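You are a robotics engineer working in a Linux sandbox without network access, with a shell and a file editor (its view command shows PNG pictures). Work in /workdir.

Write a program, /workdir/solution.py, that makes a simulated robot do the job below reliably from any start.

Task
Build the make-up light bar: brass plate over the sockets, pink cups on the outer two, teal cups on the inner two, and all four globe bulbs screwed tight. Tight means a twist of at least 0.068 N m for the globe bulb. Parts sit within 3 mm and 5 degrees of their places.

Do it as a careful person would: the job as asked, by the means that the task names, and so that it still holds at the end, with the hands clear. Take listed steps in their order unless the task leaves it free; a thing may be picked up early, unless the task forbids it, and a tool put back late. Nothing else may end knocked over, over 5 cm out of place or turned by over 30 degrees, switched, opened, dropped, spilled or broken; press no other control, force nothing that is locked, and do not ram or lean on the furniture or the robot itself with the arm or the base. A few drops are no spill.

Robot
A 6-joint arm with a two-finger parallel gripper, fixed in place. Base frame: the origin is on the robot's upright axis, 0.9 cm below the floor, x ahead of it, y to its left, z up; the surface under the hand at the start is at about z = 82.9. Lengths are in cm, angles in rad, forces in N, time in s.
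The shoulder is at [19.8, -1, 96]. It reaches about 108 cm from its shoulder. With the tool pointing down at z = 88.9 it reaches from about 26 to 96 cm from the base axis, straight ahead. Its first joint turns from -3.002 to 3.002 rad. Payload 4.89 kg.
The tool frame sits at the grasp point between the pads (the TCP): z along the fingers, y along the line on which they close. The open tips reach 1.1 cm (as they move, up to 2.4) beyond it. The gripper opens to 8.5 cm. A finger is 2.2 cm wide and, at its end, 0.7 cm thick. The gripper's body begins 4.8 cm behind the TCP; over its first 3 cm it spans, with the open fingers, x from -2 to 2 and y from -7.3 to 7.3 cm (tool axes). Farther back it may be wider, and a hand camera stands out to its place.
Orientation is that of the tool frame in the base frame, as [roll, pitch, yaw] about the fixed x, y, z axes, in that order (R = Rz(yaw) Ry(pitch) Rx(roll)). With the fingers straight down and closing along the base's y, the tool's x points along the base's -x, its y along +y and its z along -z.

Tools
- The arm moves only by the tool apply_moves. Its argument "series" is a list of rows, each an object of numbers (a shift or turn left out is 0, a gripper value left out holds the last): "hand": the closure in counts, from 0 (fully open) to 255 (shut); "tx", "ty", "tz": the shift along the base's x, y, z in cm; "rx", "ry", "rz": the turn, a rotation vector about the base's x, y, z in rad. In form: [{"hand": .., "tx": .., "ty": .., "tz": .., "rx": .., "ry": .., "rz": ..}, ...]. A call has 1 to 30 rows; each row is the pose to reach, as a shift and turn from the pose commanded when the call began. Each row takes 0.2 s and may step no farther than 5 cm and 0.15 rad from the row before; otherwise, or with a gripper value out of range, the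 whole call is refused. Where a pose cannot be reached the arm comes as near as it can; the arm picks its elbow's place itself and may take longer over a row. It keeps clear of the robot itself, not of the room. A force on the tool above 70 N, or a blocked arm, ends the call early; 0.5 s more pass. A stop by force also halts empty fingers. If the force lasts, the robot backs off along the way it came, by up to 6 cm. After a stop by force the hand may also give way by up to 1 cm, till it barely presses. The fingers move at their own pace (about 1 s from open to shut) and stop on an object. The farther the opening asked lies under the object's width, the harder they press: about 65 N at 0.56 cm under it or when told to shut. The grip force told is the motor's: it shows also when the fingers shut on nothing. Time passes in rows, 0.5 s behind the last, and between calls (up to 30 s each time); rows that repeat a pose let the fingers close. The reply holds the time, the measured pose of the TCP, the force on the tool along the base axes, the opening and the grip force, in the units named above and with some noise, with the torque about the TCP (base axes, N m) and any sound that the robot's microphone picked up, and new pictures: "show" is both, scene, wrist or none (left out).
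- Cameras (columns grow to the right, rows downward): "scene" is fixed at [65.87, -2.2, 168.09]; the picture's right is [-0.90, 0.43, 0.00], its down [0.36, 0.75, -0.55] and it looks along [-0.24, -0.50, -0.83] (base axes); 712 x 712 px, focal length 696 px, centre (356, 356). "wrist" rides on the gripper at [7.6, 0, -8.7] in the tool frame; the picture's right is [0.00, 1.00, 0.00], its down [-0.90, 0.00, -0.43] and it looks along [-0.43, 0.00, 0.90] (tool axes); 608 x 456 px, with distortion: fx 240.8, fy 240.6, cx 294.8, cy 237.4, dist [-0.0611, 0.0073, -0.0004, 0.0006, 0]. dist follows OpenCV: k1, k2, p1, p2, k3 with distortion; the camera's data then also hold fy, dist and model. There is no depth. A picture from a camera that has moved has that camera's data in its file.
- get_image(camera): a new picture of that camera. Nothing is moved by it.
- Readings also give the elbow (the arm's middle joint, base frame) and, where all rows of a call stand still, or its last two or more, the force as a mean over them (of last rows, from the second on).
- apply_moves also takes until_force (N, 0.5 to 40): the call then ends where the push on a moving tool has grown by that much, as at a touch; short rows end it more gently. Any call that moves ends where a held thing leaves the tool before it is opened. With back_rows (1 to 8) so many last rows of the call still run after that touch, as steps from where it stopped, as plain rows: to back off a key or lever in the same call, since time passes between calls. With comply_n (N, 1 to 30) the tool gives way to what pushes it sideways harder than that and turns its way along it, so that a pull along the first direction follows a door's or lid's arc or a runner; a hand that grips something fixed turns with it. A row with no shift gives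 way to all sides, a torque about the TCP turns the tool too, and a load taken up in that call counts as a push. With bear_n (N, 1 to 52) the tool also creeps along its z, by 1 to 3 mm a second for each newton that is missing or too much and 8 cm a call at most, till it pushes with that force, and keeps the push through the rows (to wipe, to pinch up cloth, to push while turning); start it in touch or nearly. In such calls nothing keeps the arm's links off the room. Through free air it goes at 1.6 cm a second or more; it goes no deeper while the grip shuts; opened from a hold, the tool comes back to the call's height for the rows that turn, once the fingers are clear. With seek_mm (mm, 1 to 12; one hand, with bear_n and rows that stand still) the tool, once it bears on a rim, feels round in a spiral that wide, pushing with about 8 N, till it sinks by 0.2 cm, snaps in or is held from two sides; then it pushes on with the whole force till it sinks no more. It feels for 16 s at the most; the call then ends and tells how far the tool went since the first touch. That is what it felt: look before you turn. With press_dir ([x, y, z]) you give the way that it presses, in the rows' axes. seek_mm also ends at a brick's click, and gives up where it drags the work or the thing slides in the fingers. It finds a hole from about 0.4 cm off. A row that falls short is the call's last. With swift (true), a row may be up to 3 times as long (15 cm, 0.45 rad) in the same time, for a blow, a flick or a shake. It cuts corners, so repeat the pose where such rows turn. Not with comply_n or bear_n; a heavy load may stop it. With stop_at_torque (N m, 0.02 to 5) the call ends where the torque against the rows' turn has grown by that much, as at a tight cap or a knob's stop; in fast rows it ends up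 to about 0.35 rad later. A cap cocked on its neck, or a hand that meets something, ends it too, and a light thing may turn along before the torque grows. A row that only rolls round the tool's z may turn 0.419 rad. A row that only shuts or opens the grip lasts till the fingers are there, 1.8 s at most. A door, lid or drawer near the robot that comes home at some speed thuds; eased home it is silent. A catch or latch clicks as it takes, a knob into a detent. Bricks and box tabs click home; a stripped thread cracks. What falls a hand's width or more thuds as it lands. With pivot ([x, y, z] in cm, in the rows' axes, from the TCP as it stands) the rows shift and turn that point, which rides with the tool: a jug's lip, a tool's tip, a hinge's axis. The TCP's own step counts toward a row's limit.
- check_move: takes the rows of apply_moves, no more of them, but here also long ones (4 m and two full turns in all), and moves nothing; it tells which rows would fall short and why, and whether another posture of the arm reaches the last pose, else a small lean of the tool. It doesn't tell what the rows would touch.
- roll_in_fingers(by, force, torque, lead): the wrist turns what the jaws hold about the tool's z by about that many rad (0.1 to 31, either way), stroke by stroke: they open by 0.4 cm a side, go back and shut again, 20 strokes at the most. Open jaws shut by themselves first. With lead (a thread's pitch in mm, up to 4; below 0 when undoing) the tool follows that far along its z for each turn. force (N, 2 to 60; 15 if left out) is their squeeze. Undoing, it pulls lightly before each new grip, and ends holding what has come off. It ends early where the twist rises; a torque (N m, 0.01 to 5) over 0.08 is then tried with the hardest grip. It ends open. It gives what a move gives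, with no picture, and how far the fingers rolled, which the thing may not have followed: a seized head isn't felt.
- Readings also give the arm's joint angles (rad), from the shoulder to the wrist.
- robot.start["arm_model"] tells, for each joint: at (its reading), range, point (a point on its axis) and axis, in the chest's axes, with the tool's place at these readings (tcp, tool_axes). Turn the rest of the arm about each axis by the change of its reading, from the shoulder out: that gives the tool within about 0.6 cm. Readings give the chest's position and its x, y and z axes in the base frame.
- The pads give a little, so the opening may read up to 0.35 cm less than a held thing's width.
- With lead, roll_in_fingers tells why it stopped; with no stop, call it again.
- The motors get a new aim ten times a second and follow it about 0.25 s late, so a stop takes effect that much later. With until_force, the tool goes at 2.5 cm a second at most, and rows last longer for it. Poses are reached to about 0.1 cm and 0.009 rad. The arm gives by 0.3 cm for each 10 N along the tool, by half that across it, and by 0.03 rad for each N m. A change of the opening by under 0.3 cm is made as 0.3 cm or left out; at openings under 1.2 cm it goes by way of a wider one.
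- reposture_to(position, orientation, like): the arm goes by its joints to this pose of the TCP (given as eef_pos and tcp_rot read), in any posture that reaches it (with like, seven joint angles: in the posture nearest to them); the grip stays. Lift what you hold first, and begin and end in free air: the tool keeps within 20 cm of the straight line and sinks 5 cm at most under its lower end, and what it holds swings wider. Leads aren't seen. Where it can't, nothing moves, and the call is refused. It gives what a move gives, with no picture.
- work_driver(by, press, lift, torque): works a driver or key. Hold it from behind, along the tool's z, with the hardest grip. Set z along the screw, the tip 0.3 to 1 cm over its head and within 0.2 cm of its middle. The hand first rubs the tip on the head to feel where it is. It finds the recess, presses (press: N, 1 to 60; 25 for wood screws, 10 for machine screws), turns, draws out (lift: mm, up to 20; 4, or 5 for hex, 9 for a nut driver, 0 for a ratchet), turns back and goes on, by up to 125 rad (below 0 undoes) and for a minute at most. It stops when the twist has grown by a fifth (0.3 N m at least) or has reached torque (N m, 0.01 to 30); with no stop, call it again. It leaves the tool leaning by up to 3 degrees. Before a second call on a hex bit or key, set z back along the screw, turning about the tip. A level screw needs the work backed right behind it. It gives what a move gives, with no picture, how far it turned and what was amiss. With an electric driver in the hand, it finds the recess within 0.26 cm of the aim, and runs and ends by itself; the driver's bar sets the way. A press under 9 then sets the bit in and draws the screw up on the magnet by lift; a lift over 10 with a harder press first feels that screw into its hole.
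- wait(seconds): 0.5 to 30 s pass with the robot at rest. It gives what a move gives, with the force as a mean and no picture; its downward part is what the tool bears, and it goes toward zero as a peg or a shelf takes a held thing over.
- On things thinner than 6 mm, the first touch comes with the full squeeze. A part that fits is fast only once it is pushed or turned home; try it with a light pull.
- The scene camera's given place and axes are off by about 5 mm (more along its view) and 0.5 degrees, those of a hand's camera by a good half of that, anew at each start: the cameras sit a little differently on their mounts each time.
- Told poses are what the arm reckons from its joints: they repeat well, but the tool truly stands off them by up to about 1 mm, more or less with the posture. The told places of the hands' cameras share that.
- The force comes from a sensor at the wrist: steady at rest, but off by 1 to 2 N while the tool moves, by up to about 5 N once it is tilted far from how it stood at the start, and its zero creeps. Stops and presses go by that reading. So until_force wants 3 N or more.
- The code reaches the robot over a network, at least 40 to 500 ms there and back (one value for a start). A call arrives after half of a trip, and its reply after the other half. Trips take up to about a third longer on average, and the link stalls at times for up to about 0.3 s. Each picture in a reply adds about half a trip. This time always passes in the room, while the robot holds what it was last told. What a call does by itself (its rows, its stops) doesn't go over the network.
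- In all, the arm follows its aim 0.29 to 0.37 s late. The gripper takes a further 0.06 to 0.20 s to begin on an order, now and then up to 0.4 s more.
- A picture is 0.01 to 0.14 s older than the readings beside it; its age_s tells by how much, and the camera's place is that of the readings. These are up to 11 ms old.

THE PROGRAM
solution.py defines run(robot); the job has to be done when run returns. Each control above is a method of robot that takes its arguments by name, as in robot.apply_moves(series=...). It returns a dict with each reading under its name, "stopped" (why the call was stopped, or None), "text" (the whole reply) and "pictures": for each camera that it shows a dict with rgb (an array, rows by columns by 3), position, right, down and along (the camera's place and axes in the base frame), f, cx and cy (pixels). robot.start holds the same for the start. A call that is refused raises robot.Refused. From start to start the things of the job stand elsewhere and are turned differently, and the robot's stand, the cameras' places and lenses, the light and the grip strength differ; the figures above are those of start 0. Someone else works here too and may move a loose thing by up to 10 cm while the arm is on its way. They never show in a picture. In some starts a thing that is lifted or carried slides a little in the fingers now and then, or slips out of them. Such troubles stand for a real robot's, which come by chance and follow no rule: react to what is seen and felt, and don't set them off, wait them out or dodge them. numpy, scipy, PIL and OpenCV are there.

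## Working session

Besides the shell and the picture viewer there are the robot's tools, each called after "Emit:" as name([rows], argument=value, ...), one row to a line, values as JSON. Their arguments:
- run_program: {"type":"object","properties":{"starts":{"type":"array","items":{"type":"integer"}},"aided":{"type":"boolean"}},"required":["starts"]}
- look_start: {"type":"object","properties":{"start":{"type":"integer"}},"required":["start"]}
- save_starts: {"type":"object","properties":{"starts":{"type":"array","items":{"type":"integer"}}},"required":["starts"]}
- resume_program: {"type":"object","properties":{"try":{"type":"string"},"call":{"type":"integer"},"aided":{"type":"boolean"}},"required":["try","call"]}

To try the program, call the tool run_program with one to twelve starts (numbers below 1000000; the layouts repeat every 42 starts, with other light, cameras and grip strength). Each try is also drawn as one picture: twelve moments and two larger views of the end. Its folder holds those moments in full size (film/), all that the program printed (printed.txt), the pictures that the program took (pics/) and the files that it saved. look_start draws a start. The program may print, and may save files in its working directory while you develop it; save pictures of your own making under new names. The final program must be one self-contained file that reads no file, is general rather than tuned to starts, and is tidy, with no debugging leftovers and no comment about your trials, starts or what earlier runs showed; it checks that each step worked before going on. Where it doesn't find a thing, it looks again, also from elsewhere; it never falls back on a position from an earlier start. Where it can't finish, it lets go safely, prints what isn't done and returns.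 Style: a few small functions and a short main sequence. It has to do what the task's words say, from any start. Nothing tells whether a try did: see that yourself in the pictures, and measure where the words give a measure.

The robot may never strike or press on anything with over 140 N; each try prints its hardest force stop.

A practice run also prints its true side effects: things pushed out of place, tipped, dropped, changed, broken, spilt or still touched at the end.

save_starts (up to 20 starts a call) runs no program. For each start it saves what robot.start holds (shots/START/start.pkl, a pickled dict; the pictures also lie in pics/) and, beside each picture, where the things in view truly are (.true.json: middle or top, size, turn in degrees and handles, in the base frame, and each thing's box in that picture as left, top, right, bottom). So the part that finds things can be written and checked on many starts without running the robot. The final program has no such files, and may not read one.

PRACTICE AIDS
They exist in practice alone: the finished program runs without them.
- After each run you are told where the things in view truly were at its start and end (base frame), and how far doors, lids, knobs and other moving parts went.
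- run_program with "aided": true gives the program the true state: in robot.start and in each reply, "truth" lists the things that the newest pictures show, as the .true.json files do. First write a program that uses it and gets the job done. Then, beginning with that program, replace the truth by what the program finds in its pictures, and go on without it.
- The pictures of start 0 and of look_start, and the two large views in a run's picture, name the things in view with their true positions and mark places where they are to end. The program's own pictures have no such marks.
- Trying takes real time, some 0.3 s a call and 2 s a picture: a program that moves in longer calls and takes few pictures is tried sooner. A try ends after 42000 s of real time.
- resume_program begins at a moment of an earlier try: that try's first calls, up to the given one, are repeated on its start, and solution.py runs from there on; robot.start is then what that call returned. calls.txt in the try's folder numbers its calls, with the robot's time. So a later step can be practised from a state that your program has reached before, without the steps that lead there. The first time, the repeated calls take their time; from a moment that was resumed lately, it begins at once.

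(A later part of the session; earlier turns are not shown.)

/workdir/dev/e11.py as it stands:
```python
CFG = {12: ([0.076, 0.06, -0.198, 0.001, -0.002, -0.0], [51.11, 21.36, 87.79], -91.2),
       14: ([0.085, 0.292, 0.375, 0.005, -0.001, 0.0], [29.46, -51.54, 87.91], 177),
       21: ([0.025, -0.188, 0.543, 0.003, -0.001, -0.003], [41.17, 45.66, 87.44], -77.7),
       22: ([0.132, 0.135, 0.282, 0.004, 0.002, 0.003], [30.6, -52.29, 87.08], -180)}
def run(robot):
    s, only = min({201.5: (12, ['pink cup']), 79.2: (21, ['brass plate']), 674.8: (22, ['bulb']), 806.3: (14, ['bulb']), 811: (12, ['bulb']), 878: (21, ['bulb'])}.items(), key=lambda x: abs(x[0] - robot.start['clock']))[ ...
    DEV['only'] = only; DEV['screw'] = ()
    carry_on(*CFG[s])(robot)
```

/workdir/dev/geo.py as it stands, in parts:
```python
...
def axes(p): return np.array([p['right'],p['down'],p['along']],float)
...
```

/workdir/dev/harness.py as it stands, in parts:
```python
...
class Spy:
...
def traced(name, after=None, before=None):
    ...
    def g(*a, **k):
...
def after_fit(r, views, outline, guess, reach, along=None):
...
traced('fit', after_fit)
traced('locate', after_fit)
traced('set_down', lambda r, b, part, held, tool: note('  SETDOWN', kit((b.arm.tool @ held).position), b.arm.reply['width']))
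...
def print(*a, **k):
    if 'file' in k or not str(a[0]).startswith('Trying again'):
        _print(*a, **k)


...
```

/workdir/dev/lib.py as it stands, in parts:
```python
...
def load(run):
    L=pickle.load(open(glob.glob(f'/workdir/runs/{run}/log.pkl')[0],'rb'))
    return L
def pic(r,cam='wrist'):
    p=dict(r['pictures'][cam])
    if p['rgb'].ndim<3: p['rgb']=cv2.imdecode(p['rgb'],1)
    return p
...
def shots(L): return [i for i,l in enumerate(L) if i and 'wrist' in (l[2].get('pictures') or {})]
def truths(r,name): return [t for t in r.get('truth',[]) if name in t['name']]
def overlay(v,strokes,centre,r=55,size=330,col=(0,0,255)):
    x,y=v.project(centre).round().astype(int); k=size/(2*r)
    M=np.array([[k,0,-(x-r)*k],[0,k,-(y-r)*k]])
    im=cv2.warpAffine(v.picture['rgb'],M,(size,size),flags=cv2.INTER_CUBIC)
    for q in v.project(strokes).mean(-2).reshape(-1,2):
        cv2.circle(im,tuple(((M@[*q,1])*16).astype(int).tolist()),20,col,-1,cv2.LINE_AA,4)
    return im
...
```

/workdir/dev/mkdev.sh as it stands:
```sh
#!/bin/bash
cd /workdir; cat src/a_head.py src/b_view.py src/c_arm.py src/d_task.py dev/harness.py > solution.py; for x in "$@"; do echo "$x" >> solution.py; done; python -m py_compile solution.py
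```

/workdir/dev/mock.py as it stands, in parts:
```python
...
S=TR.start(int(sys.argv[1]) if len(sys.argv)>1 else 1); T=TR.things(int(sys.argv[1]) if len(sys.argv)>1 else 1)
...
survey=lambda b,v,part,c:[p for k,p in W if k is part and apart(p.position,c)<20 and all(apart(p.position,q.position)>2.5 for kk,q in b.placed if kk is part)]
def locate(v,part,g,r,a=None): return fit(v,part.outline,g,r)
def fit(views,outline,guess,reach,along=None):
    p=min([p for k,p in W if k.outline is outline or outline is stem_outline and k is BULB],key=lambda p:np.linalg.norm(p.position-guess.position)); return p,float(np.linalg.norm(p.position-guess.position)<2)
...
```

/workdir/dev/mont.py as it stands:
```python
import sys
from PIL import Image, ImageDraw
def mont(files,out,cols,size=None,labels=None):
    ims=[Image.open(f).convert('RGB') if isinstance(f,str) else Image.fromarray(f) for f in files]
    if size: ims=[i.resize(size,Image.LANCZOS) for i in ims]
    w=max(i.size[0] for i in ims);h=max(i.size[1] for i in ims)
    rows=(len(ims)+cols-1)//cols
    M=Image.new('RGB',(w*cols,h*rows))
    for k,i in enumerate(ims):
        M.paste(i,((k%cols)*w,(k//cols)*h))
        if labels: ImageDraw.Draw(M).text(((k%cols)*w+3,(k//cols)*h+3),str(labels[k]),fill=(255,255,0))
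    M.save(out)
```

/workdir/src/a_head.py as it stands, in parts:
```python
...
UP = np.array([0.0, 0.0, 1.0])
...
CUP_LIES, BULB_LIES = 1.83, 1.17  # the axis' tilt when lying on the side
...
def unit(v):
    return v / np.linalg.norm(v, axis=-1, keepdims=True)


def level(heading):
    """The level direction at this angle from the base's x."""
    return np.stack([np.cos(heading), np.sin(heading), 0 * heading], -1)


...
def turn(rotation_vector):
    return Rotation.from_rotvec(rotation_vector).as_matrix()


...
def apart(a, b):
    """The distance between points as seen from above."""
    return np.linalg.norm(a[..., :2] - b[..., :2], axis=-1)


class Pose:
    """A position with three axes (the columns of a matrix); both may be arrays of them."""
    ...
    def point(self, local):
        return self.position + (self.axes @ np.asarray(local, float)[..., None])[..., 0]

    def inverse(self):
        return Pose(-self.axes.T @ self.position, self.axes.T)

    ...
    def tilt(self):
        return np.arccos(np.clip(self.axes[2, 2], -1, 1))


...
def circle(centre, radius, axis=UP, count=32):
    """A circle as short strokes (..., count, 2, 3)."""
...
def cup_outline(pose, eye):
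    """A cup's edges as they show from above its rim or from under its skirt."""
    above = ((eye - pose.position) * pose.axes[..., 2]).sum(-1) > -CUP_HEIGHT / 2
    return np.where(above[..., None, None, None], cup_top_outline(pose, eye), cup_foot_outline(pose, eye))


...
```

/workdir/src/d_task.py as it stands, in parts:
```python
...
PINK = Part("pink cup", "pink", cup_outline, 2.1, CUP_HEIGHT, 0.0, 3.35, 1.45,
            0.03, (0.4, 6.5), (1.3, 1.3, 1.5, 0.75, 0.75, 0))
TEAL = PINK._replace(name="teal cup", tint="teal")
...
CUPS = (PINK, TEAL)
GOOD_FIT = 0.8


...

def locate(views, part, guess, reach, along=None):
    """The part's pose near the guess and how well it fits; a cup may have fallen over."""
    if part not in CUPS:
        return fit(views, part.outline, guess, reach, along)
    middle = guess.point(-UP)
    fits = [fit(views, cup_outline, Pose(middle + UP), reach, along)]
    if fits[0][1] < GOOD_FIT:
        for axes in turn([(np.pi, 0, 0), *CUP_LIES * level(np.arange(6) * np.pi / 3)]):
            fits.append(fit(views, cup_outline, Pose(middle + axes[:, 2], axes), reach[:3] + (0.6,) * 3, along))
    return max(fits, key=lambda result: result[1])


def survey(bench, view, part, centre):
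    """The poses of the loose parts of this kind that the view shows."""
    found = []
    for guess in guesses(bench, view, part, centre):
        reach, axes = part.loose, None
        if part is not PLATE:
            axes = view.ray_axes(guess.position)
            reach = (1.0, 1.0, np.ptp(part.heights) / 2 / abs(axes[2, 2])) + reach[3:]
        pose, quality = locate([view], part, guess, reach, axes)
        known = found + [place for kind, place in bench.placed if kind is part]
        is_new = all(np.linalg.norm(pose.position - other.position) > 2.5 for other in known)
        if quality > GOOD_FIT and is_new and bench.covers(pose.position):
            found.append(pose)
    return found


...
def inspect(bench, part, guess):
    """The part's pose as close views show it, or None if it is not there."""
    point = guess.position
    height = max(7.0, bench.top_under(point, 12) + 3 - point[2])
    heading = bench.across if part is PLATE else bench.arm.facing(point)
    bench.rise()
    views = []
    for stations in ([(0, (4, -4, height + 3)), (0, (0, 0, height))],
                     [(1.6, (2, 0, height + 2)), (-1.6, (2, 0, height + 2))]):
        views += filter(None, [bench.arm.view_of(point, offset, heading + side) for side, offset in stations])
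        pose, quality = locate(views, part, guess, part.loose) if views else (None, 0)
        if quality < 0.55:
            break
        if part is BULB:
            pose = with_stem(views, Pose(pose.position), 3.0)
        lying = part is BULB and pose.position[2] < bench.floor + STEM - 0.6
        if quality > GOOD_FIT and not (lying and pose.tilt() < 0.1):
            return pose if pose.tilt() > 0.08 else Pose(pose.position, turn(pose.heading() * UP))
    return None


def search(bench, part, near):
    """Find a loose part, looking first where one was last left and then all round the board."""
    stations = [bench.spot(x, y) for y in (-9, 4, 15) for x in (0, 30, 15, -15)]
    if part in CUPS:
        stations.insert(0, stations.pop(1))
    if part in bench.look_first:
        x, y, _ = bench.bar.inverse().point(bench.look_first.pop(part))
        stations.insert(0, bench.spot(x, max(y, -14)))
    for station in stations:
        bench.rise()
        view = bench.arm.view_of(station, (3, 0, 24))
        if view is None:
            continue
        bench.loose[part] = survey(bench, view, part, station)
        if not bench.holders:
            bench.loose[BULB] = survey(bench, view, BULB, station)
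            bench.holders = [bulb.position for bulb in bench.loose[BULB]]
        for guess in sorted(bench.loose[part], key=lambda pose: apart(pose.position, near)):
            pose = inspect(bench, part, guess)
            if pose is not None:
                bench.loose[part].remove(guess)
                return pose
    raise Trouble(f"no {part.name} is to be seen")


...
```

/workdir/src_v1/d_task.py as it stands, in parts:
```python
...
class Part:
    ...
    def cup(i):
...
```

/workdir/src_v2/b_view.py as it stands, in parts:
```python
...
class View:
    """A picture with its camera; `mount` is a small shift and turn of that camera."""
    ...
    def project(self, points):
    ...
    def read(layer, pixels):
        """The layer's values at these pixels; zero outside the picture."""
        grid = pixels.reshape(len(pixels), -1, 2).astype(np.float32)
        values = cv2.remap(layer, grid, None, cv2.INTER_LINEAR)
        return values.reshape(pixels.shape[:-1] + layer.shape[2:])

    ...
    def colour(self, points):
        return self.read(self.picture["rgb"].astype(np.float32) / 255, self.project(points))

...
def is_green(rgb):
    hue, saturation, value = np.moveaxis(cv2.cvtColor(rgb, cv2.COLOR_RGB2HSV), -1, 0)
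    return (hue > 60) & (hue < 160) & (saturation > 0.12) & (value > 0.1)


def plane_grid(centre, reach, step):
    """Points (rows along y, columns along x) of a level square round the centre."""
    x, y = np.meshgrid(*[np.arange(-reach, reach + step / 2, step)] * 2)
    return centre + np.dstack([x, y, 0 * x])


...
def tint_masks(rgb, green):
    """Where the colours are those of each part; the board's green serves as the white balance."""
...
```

```bash
cd /workdir/dev && cat > t20.py <<'E'
from lib import *
def stands(view,pose):
    middle=pose.point(-UP)
    rings=[circle(middle,1.45,pose.axes[:,2]),circle(middle,2.7,unit(middle-view.eye))]
    c=unit(view.colour(np.array(rings)[:,:,0])+0.02)
    d=np.linalg.norm(c-np.median(c[0],0),axis=-1)
    return np.percentile(d[1],25),np.percentile(d[0],75),(d[1][:,None]>d[0]).mean()
ims=[];lab=[]
for run in sys.argv[1:]:
    L=load(run); S=shots(L); good=[];bad=[]
    for i,(n,k,r) in enumerate(L):
        if n!='fit' or k['tag'] not in('survey','inspect') or r['quality']<.8: continue
        j=max(s for s in S if s<i); p=Pose(r['position'],r['axes'])
        if np.allclose(r['axes'],np.eye(3)) or any(apart(np.array(t['centre']),p.position)<1 for t in truths(L[j][2],'plate')+truths(L[j][2],'bar base')): continue
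        T=truths(L[j][2],'socket cup'); v=View(pic(L[j][2]),k['mount'])
        e=min([np.linalg.norm(v.project(np.array(t['centre']))-v.project(p.point(-UP))) for t in T]+[99])
        s=stands(v,p); (good if e<14 else bad).append((round(s[0],3),round(s[1],3),round(s[2],2),k['tag'][0]))
        if e>=14 or s[2]<.8: ims.append(overlay(v,cup_outline(p,v.eye),p.position,r=40,size=200)); lab.append('%s %.2f'%(e<14,s[2]))
    f=lambda a:' '.join('%.2f/%.2f/%.2f%s'%x for x in a)
    print(run,'good',len(good),f(sorted(good,key=lambda x:x[2])[:3]),'minout %.3f'%min(g[0] for g in good),'| bad',f(sorted(bad,key=lambda x:-x[2])[:12]))
mont(ims[:18],'m1.png',6,labels=lab)
E
python t20.py 025_start12 018_start9 018_start10 018_start11 018_start7 018_start1 017_start4
```

```text
025_start12 good 20 0.13/0.20/0.50s 0.14/0.17/0.64s 0.15/0.17/0.64s minout 0.063 | bad 0.12/0.01/0.99s 0.02/0.01/0.99s 0.06/0.00/0.98s 0.03/0.01/0.98s 0.13/0.01/0.98s 0.04/0.01/0.98s 0.04/0.01/0.97s 0.07/0.03/0.96i 0.09/0.05/0.95s 0.05/0.00/0.95s 0.09/0.03/0.95i 0.18/0.03/0.95i
018_start9 good 14 0.11/0.22/0.39i 0.13/0.15/0.60s 0.13/0.15/0.61s minout 0.033 | bad 0.01/0.02/0.79i 0.01/0.01/0.77i 0.01/0.01/0.71i 0.01/0.01/0.69i 0.01/0.01/0.68i
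018_start10 good 14 0.11/0.17/0.44s 0.11/0.17/0.54s 0.14/0.17/0.73i minout 0.046 | bad 0.02/0.01/0.93i 0.01/0.01/0.89i 0.01/0.01/0.89i 0.01/0.01/0.86i 0.01/0.01/0.76i
018_start11 good 14 0.12/0.16/0.40i 0.10/0.27/0.41i 0.13/0.19/0.49s minout 0.019 | bad 0.03/0.03/0.82i 0.02/0.02/0.81i 0.02/0.02/0.78i 0.01/0.02/0.74i 0.01/0.02/0.74i
018_start7 good 14 0.10/0.28/0.37i 0.05/0.14/0.68i 0.13/0.15/0.72i minout 0.051 | bad 0.03/0.03/0.87i 0.03/0.03/0.79i 0.03/0.03/0.77i 0.03/0.03/0.75i 0.03/0.04/0.74i
018_start1 good 14 0.09/0.26/0.45i 0.04/0.08/0.76i 0.10/0.13/0.76i minout 0.038 | bad 0.03/0.02/0.88i 0.02/0.02/0.74i 0.01/0.02/0.71i 0.02/0.02/0.71i 0.02/0.02/0.70iTraceback (most recent call last):
  File "/workdir/dev/t20.py", line 20, in <module>
    print(run,'good',len(good),f(sorted(good,key=lambda x:x[2])[:3]),'minout %.3f'%min(g[0] for g in good),'| bad',f(sorted(bad,key=lambda x:-x[2])[:12]))
                                                                                   ~~~^^^^^^^^^^^^^^^^^^^^
ValueError: min() iterable argument is empty
```

View /workdir/dev/m1.png

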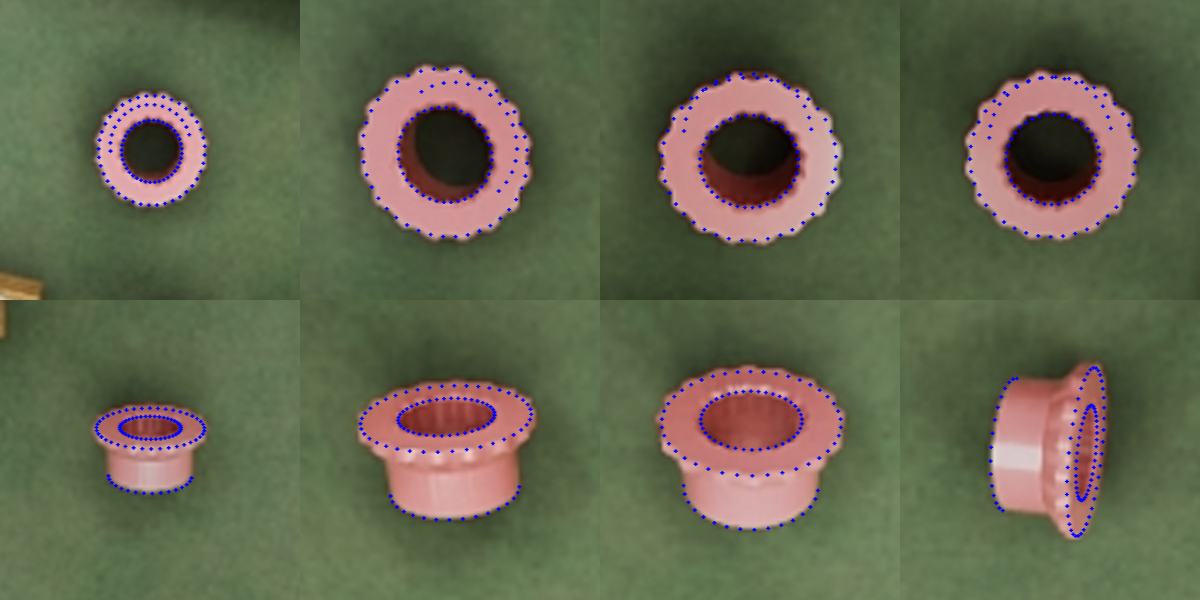

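```bash
cd /workdir/dev && python - <<'E'
from lib import *
L=load('025_start12'); S=shots(L)
bar=Pose([51.11, 21.36, 87.79],turn(np.radians(88.8)*UP)); M=np.array([0.076, 0.06, -0.198, 0.001, -0.002, -0.0])
v=View(pic(L[S[0]][2]),M); c=v.colour(plane_grid(bar.point([10,-9,-4.47]),12,.5)); green=np.median(c[is_green(c)],0); print(green)
ims=[]
for n in (12,62,92):
    j=max(s for s in S if s<=n); v=View(pic(L[j][2]),M); im=v.picture['rgb'].copy()
    m=tint_masks(im.astype(np.float32)/255,green)['pink']
    for i in range(j,n+1):
        if L[i][0]=='fit' and L[i][2]['quality']>.8:
            for q in v.project(cup_outline(Pose(L[i][2]['position'],L[i][2]['axes']),v.eye))[:,0]: cv2.circle(im,tuple(q.astype(int).tolist()),0,(0,0,255))
    ims.append(np.vstack([im[:330],np.dstack([m[:330]*255]*3).astype(np.uint8)]))
mont(ims,'m1.png',3,size=(500,543))
E
```

```text
[0.405 0.489 0.34 ]
```

View /workdir/dev/m1.png

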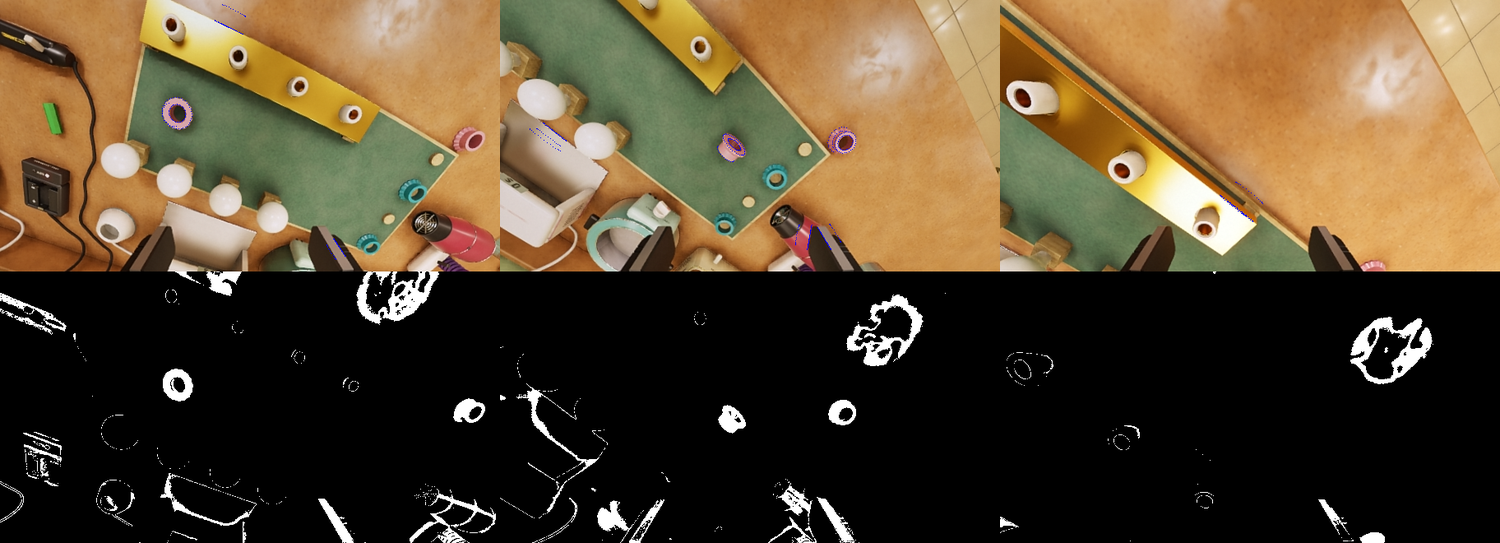

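```bash
cd /workdir && python - <<'E'
p='src/d_task.py'; s=open(p).read()
i=s.index("def locate("); j=s.index("def survey(")
s=s[:i]+'''def is_tinted(bench, view, cup, pose):
    """Whether the view shows the cup's colour at this pose, and not round it."""
    middle = pose.point(-UP)
    rings = np.array([circle(middle, 1.45, pose.axes[:, 2]), circle(middle, 2.7, unit(middle - view.eye))])
    wall, around = tint_masks(view.colour(rings[:, :, 0]), bench.green)[cup.tint].mean(1)
    return wall - around > 0.55


def locate(bench, views, part, guess, reach, along=None):
    """The part's pose near the guess and how well it fits; a cup may have fallen over."""
    if part not in CUPS:
        return fit(views, part.outline, guess, reach, along)
    middle = guess.point(-UP)
    best = fit(views, cup_outline, Pose(middle + UP), reach, along)
    for axes in FALLEN if best[1] < GOOD_FIT else []:
        pose = Pose(middle + axes[:, 2], axes)
        for share in (1.5, 0.7):
            pose, quality = fit(views, cup_outline, pose, share * np.r_[reach[:3], 0.4, 0.4, 0.4], along)
        if quality > best[1] and any(is_tinted(bench, view, part, pose) for view in views):
            best = pose, quality
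    return best


'''+s[j:]
s=s.replace("locate([view], part","locate(bench, [view], part").replace("= locate(views, part","= locate(bench, views, part")
s=s.replace("GOOD_FIT = 0.8\n","FALLEN = turn([(np.pi, 0, 0), *CUP_LIES * level(np.arange(6) * np.pi / 3)])  # a cup's other rests\nGOOD_FIT = 0.8\n")
open(p,'w').write(s)
p='dev/harness.py'; s=open(p).read()
s=s.replace("traced('locate', after_fit)","traced('locate', lambda r, b, *a: after_fit(r, *a))")
open(p,'w').write(s)
E
sed -i "s/def locate(v,part/def locate(b,v,part/" dev/mock.py
cd dev; cat > t21.py <<'E'
from lib import *
from types import SimpleNamespace as NS
for run in sys.argv[1:]:
    L=load(run); S=shots(L); out=[]
    b=[t for i in S for t in truths(L[i][2],'work board')][0]
    c=View(pic(L[S[0]][2])).colour(plane_grid(np.array(b['centre']),12,.5)); B=NS(green=np.median(c[is_green(c)],0))
    for i,(n,k,r) in enumerate(L):
        if n!='fit' or k['tag']!='inspect': continue
        js=[s for s in S if s<i][-k['n']:]; g=Pose(*k['guess']); T=truths(L[js[-1]][2],'')
        if np.allclose(r['axes'],g.axes) or any(apart(np.array(t['centre']),g.position)<1.5 for t in T if 'plate' in t['name']): continue
        V=[View(pic(L[j][2]),k['mount']) for j in js]
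        part=TEAL if np.mean(tint_masks(V[0].colour(circle(g.position-UP,1.5)[None,:,0]),B.green)['teal'])>.2 else PINK
        p,q=locate(B,V,part,g,PINK.loose)
        t=min([t for t in T if 'socket cup' in t['name']],key=lambda t:apart(np.array(t['centre']),p.position))
        out.append('%.2f>%.2f e%.2f t%d/%d'%(r['quality'],q,np.linalg.norm(p.point(-UP)-t['centre']),np.degrees(p.tilt()),t['tilt']))
    print(run,' | '.join(out))
E
python t21.py 025_start12 018_start9 018_start10 018_start11 018_start7 018_start1
```

```text
025_start12 1.06>0.45 e14.48 t43/180 | 0.83>1.20 e0.09 t177/180 | 0.92>0.32 e25.97 t43/105 | 1.31>0.42 e15.55 t42/105 | 1.06>1.06 e0.07 t104/105 | 0.91>0.32 e26.77 t44/0 | 1.27>0.43 e14.79 t42/0 | 1.34>1.34 e0.07 t0/0 | 1.00>1.00 e0.05 t1/0 | 1.28>1.28 e0.08 t0/0 | 0.97>0.97 e0.09 t2/0
018_start9 1.20>1.35 e0.13 t0/0 | 0.92>0.84 e0.13 t18/0 | 1.17>1.29 e0.14 t0/0 | 0.91>0.98 e0.14 t2/0 | 1.17>1.26 e0.13 t1/0 | 0.95>1.01 e0.13 t0/0 | 1.09>1.24 e0.11 t1/0 | 0.94>1.01 e0.12 t0/0
018_start10 1.24>1.34 e0.08 t0/0 | 0.93>0.99 e0.09 t2/0 | 1.17>1.29 e0.08 t1/0 | 0.89>0.98 e0.13 t2/0 | 1.16>1.29 e0.13 t0/0 | 0.92>0.98 e0.14 t0/0 | 1.14>1.27 e0.13 t0/0 | 0.92>0.98 e0.05 t1/0
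018_start11 1.21>1.36 e0.05 t0/0 | 0.92>1.00 e0.25 t0/0 | 1.14>1.26 e0.08 t2/0 | 0.91>0.97 e0.17 t2/0 | 1.20>1.28 e0.12 t0/0 | 0.93>1.00 e0.13 t2/0 | 1.08>1.25 e0.09 t1/0 | 0.93>1.00 e0.14 t1/0
018_start7 1.22>1.31 e0.09 t0/0 | 0.93>0.98 e0.14 t2/0 | 1.08>1.20 e0.11 t17/17 | 0.89>0.96 e0.13 t2/0 | 1.15>1.26 e0.08 t1/0 | 0.92>0.98 e0.12 t0/0 | 1.05>1.20 e0.17 t1/0 | 0.90>0.97 e0.26 t0/0
018_start1 1.19>1.27 e0.19 t1/0 | 0.91>0.98 e0.04 t1/0 | 1.11>1.21 e0.12 t0/0 | 0.85>0.91 e0.27 t1/0 | 1.12>1.21 e0.15 t1/0 | 0.88>0.91 e0.22 t0/0 | 1.05>1.17 e0.14 t1/0 | 0.87>0.92 e0.15 t0/0
```

```bash
cd /workdir && python - <<'E'
p='src/d_task.py'; s=open(p).read()
i=s.index("    middle = guess.point(-UP)\n    best"); j=s.index("def survey(")
s=s[:i]+'''    best, best_quality = guess, 0
    for axes in CUP_RESTS:
        pose = Pose(guess.point(-UP) + axes[:, 2], axes)
        for share in (1.4, 0.8):
            pose, quality = fit(views, cup_outline, pose, share * np.array(reach), along)
            if quality > best_quality and (pose.tilt() < 0.7 or any(is_tinted(bench, v, part, pose) for v in views)):
                best, best_quality = pose, quality
        if best_quality > GOOD_FIT and best.tilt() < 0.7:
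            break
    return best, best_quality


'''+s[j:]
s=s.replace("FALLEN = turn([(np.pi, 0, 0), *CUP_LIES * level(np.arange(6) * np.pi / 3)])  # a cup's other rests","CUP_RESTS = turn([(0, 0, 0), (np.pi, 0, 0), *CUP_LIES * level(np.arange(6) * np.pi / 3)])")
s=s.replace("(1.3, 1.3, 1.5, 0.75, 0.75, 0))","(1.2, 1.2, 1.4, 0.45, 0.45, 0.3))")
open(p,'w').write(s)
E
cd dev; python t21.py 025_start12 018_start9 018_start7 018_start1; cd ..; dev/mkdev.sh "$(cat dev/e11.py)"
```

```text
025_start12 1.06>0.45 e14.11 t37/180 | 0.83>1.20 e0.09 t177/180 | 0.92>0.31 e25.48 t40/105 | 1.31>0.51 e14.27 t12/105 | 1.06>1.06 e0.07 t104/105 | 0.91>0.00 e27.61 t126/0 | 1.27>0.39 e13.38 t36/0 | 1.34>1.34 e0.07 t0/0 | 1.00>1.00 e0.04 t0/0 | 1.28>1.28 e0.08 t0/0 | 0.97>0.97 e0.10 t2/0
018_start9 1.20>1.35 e0.13 t0/0 | 0.92>0.99 e0.13 t1/0 | 1.17>1.29 e0.14 t0/0 | 0.91>0.98 e0.17 t0/0 | 1.17>1.26 e0.13 t1/0 | 0.95>1.01 e0.13 t0/0 | 1.09>1.24 e0.11 t1/0 | 0.94>1.01 e0.12 t0/0
018_start7 1.22>1.31 e0.09 t0/0 | 0.93>0.98 e0.15 t2/0 | 1.08>1.20 e0.11 t17/17 | 0.89>0.96 e0.13 t2/0 | 1.15>1.26 e0.08 t1/0 | 0.92>0.98 e0.12 t0/0 | 1.05>1.20 e0.18 t1/0 | 0.90>0.97 e0.28 t0/0
018_start1 1.19>1.27 e0.18 t1/0 | 0.91>0.98 e0.04 t1/0 | 1.11>1.21 e0.13 t0/0 | 0.85>0.91 e0.28 t1/0 | 1.12>1.21 e0.17 t2/0 | 0.88>0.92 e0.21 t0/0 | 1.05>1.17 e0.14 t1/0 | 0.87>0.92 e0.16 t0/0
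```

Emit:
resume_program(try="021_start22", call=391, aided=true)

```text
start 22: the program ran to its end; ended at 940 s after 140 calls; force stops 0; side effects: none; picture: runs/027_start22/film.png
truly, at the start (base frame, cm): brass cover plate middle [30.6, -61.4, 83.4], turned -180.0 degrees; fluted socket cup middle [65.8, -47.4, 83.2], turned 45.0 degrees; fluted socket cup middle [63.6, -57.9, 83.7], turned -180.0 degrees; fluted socket cup middle [63.7, -71.1, 83.7], turned -180.0 degrees; fluted socket cup middle [63.7, -64.5, 83.7], turned -180.0 degrees; globe bulb middle [39.9, -70.5, 87.0], turned -180.0 degrees; globe bulb middle [31.9, -70.5, 87.0], turned -180.0 degrees; globe bulb middle [23.9, -70.6, 87.0], turned -180.0 degrees; globe bulb middle [15.9, -70.6, 87.0], turned -180.0 degrees; curling wand switch middle [0.8, -60.5, 85.9], turned to -0.0 degrees (shut 0.0, open 50.0); lavender oil bottle pump middle [-17.6, -72.0, 97.2], slid to -0.0 (shut 0.0, open 1.4); curling wand middle [-9.2, -61.1, 83.3], turned -180.0 degrees; rechargeable cell middle [0.8, -71.1, 82.3], turned -160.0 degrees; lavender oil bottle middle [-17.6, -72.6, 88.1], turned -180.0 degrees; sprung minus contact middle [0.0, -83.5, 83.9], slid to -0.0 (shut 0.0, open 0.4); oil diffuser lid middle [-16.0, -86.1, 92.3], turned to -0.0 degrees (shut 0.0, open 100.0)
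truly, at the end (base frame, cm): brass cover plate middle [30.7, -52.3, 84.4], turned -180.0 degrees; fluted socket cup middle [43.4, -52.3, 86.2], turned -44.0 degrees; fluted socket cup middle [25.6, -62.1, 83.7], turned -92.0 degrees; fluted socket cup middle [26.4, -52.4, 86.2], turned 139.0 degrees; fluted socket cup middle [18.0, -52.4, 86.2], turned 138.0 degrees; globe bulb middle [34.9, -52.3, 90.2], turned 160.0 degrees; globe bulb middle [17.9, -52.4, 90.2], turned 170.0 degrees; globe bulb middle [26.4, -52.3, 90.2], turned -180.0 degrees; globe bulb middle [43.4, -52.2, 90.2], turned -154.0 degrees; light bar base middle [30.6, -52.3, 85.0], turned -180.0 degrees; light bar work board middle [40.3, -61.3, 83.2], turned -180.0 degrees; wax heat dial middle [52.9, -75.4, 85.5], turned to 0.0 degrees (shut 0.0, open 140.0); wax warmer middle [53.0, -84.2, 85.2], turned -180.0 degrees; nail lamp button middle [26.5, -87.4, 92.4], slid to -0.0 (shut 0.0, open 0.3); roller heater switch middle [67.9, -78.1, 84.3], turned to -0.0 degrees (shut 0.0, open 50.0); hair dryer middle [76.9, -66.1, 85.1], turned -180.0 degrees
truly, parts that move: curling wand switch turns from 0 (shut) to 50 (open) degrees: -0 at the start, -0 to -0 on the way, -0 at the end; lavender oil bottle pump slides from 0 (shut) to 14 (open) mm: -0 at the start, -0 to -0 on the way, -0 at the end; sprung minus contact slides from 0 (shut) to 4 (open) mm: -0 at the start, -0 to -0 on the way, -0 at the end; oil diffuser lid turns from 0 (shut) to 100 (open) degrees: -0 at the start, -0 to -0 on the way, -0 at the end; nail lamp button slides from 0 (shut) to 3 (open) mm: -0 at the start, -0 to -0 on the way, -0 at the end; wax heat dial turns from 0 (shut) to 140 (open) degrees: 0 at the start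, 0 to 0 on the way, 0 at the end; roller heater switch turns from 0 (shut) to 50 (open) degrees: -0 at the start, -0 to -0 on the way, -0 at the end; roller heater lid turns from 0 (shut) to 95 (open) degrees: -0 at the start, -0 to -0 on the way, -0 at the end
The light bar is built.
```

Emit:
resume_program(try="021_start21", call=625, aided=true)

```text
start 21: the program ran to its end; ended at 1073 s after 118 calls; force stops 0; side effects: none; picture: runs/028_start21/film.png
truly, at the start (base frame, cm): brass cover plate middle [49.9, 47.6, 83.7], turned -78.0 degrees; fluted socket cup middle [28.6, 81.2, 83.5], turned -145.0 degrees; fluted socket cup middle [39.6, 79.1, 84.0], turned -78.0 degrees; fluted socket cup middle [52.5, 82.0, 84.0], turned -78.0 degrees; fluted socket cup middle [46.0, 80.5, 84.0], turned -78.0 degrees; globe bulb middle [56.9, 58.6, 87.3], turned -78.0 degrees; globe bulb middle [58.7, 50.8, 87.3], turned -78.0 degrees; globe bulb middle [60.4, 42.9, 87.3], turned -78.0 degrees; globe bulb middle [62.1, 35.1, 87.3], turned -78.0 degrees; light bar base middle [41.2, 45.7, 85.3], turned -78.0 degrees; light bar work board middle [47.8, 57.1, 83.5], turned -78.0 degrees; curling wand switch middle [55.4, 18.3, 86.2], turned to -0.0 degrees (shut 0.0, open 50.0)
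truly, at the end (base frame, cm): brass cover plate middle [47.2, 46.9, 83.7], turned -78.0 degrees; fluted socket cup middle [38.3, 58.2, 86.2], turned 176.0 degrees; fluted socket cup middle [42.0, 41.6, 86.2], turned -129.0 degrees; fluted socket cup middle [40.1, 49.8, 86.2], turned -158.0 degrees; fluted socket cup middle [43.9, 33.2, 86.2], turned -128.0 degrees; globe bulb middle [40.2, 49.8, 90.5], turned -104.0 degrees; globe bulb middle [38.3, 58.1, 90.5], turned -98.0 degrees; globe bulb middle [42.0, 41.5, 90.5], turned -164.0 degrees; light bar base middle [41.1, 45.7, 85.3], turned -78.0 degrees; light bar work board middle [47.8, 57.1, 83.5], turned -78.0 degrees; wax heat dial middle [59.0, 72.3, 85.8], turned to 0.0 degrees (shut 0.0, open 140.0); wax warmer middle [67.6, 74.3, 85.5], turned -78.0 degrees; nail lamp button middle [76.3, 49.0, 92.7], slid to -0.0 (shut 0.0, open 0.3); roller heater switch middle [58.5, 87.6, 84.6], turned to -0.0 degrees (shut 0.0, open 50.0); hair dryer middle [44.9, 93.8, 85.4], turned -78.0 degrees; nail lamp middle [73.1, 54.0, 87.0], turned -78.0 degrees
truly, parts that move: curling wand switch turns from 0 (shut) to 50 (open) degrees: -0 at the start, -0 to -0 on the way, -0 at the end; wax heat dial turns from 0 (shut) to 140 (open) degrees: 0 at the start, 0 to 0 on the way, 0 at the end; nail lamp button slides from 0 (shut) to 3 (open) mm: -0 at the start, -0 to -0 on the way, -0 at the end; roller drawer slides from 0 (shut) to 240 (open) mm: 39 at the start, 39 to 39 on the way, 39 at the end; roller heater switch turns from 0 (shut) to 50 (open) degrees: -0 at the start, -0 to -0 on the way, -0 at the end; hair dryer switch turns from 0 (shut) to 50 (open) degrees: -0 at the start, -0 to -0 on the way, -0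 at the end; roller heater lid turns from 0 (shut) to 95 (open) degrees: -0 at the start, -0 to -0 on the way, -0 at the end; sprung minus contact slides from 0 (shut) to 4 (open) mm: -0 at the start, -0 to -0 on the way, -0 at the end
The light bar is built.
```

```bash
cd /workdir && cat > dev/n.sh <<'E'
#!/bin/bash
# n.sh run pattern count
grep -E "${2:-.}" /workdir/runs/$1/notes.txt | grep -vE "TROUBLE in (install|seat|carry dropped)" | sed "s/array//;s/  */ /g;s/('[a-z]*', //g;s/\[ /[/g" | cut -c1-${W:-140} | head -${3:-30}
E
chmod +x dev/n.sh; dev/n.sh 027_start22 . 22; echo; dev/n.sh 028_start21 . 22
```

```text
4 681.1 == install bulb 0
5 682.8 TRUTH [[9.3, -9.2, 4.4], 0), [1.3, -9.2, 4.4], 0), [-6.7, -9.3, 4.4], 0), [-13.3, 3.8, 2.0], 67)]
17 686.6 survey bulb [[-6.8, -9.4, 5.5], [9.5, -9.4, 5.3], [1.3, -9.4, 5.5], [-12.1, 3.7, 2.2]]
23 694.3 inspect q 1.28 [-11.92 3.66 2.48] tilt 0.0 err (([1.38, -0.13, -0.96]), 67)
24 694.3 with_stem q 0.82 [-11.92 3.66 2.48] tilt 66.2 err (([0.05, -0.02, -0.09]), 67)
30 706.0 picked 5.15 18.6 [0.01 0. 2.12] lean 0.00 slant 1.15 head 90
34 719.8 SETDOWN [24.07 1.98 2.9 ] 4.91
37 724.9 == install bulb 0
38 726.2 TRUTH [[9.3, -9.2, 4.4], 0), [1.3, -9.2, 4.4], 0), [-6.7, -9.3, 4.4], 0), [24.1, 3.3, 2.0], 67)]
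51 732.9 survey bulb [[0.9, -9.5, 5.4], [9.1, -9.4, 5.5], [24.1, 2.0, 2.4]]
57 741.5 inspect q 1.45 [1.31 -9.2 5.8 ] tilt 0.0 err (([0.01, 0.01, -0.04]), 0)
64 755.8 picked 4.97 18.9 [0.03 -0. 0.49] lean 0.25 slant 0.25 head 100
69 763.1 in_hand q 0.96 [-0.07 0.01 0.04] tilt 0.5 err (([-0.01, 0.04, -0.06]), 0)
70 763.1 with_stem q 0.61 [-12.7 0.92 11.08] tilt 1.4 err (([-0.03, 0.03, -0.06]), 0)
72 768.1 seated [0.02 -0.05 0.16] [-0.3, -0.9, 0.6]
81 779.2 inspect q 1.40 [-12.72 8.9 9.05] tilt 0.0 err (([0.06, 0.06, 0.01]), 0)
82 779.2 == install bulb 1
93 784.2 survey bulb [[-6.8, -9.4, 5.5], [9.5, -9.3, 5.4], [24.2, 2.1, 2.4]]
99 792.0 inspect q 1.41 [-6.67 -9.22 5.79] tilt 0.0 err (([0.02, 0.04, -0.05]), 0)
106 806.2 picked 4.97 17.4 [-0.02 -0. 0.51] lean 0.25 slant 0.25 head 90
111 813.1 in_hand q 1.04 [-0.07 0.03 0.01] tilt 0.4 err (([0.07, -0.04, -0.09]), 0)
112 813.1 with_stem q 0.46 [-4.22 0.89 11.15] tilt 20.8 err (([-0.01, 0.45, 0. ]), 0)

4 882.1 == install bulb 2
5 883.2 TRUTH [[9.3, -9.2, 4.3], 0), [8.1, -3.0, 1.9], 67), [-12.6, 9.1, 7.5], 0), [-4.1, 9.1, 7.5], 0)]
17 886.0 survey bulb [[9.5, -9.5, 5.3], [9.3, -2.4, 2.1]]
23 892.3 inspect q 1.31 [9.12 -2.22 2.41] tilt 0.0 err (([-1.01, 0.87, -0.97]), 67)
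24 892.3 with_stem q 0.82 [9.12 -2.22 2.41] tilt 66.3 err (([0.01, 0.01, -0.1 ]), 67)
29 906.1 BUMP [9.28 -2.1 2.87] short [0.14 0.15 0.68] lean 0.41 head -142
29 906.1 TROUBLE in pick something is in the way round the bulb
31 908.5 == install bulb 2
32 909.4 TRUTH [[9.3, -9.2, 4.3], 0), [8.1, -3.0, 1.9], 67), [-12.6, 9.1, 7.5], 0), [-4.1, 9.1, 7.5], 0)]
45 914.2 survey bulb [[9.3, -9.3, 5.5], [9.1, -2.2, 2.3]]
51 920.2 inspect q 1.30 [9.11 -2.22 2.45] tilt 0.0 err (([-1.01, 0.85, -0.93]), 67)
52 920.2 with_stem q 0.84 [9.11 -2.22 2.45] tilt 66.0 err (([0.01, 0.01, -0.07]), 67)
57 933.6 BUMP [9.41 -1.96 2.76] short [1.05 0.93 1.26] lean 0.91 head -158
57 933.6 TROUBLE in pick something is in the way round the bulb
59 936.1 == install bulb 2
60 937.1 TRUTH [[9.3, -9.2, 4.3], 0), [8.1, -3.1, 1.9], 67), [-12.6, 9.1, 7.5], 0), [-4.1, 9.1, 7.5], 0)]
73 941.9 survey bulb [[9.3, -9.3, 5.5], [9.3, -2.4, 2.1]]
79 947.8 inspect q 1.30 [9.24 -2.39 2.44] tilt 0.0 err (([-0.97, 0.92, -0.94]), 67)
80 947.8 with_stem q 0.82 [9.24 -2.39 2.44] tilt 66.8 err (([0.02, 0.02, -0.06]), 67)
86 958.6 picked 5.03 22.6 [-0.02 -0. 2.14] lean 0.01 slant 1.16 head 118
91 971.6 SETDOWN [24.03 2.01 2.71] 4.96
94 975.7 == install bulb 2
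```

```bash
cd /workdir && python - <<'E'
p='src/d_task.py'; s=open(p).read()
s=s.replace('''        x, y, _ = bench.bar.inverse().point(bench.look_first.pop(part))
''','''        near = bench.look_first.pop(part)
        x, y, _ = bench.bar.inverse().point(near)
''')
open(p,'w').write(s)
E
dev/mkdev.sh; df -h /workdir | tail -1
```

```text
/dev/vda        252G  2.4G   79G   3% /
```

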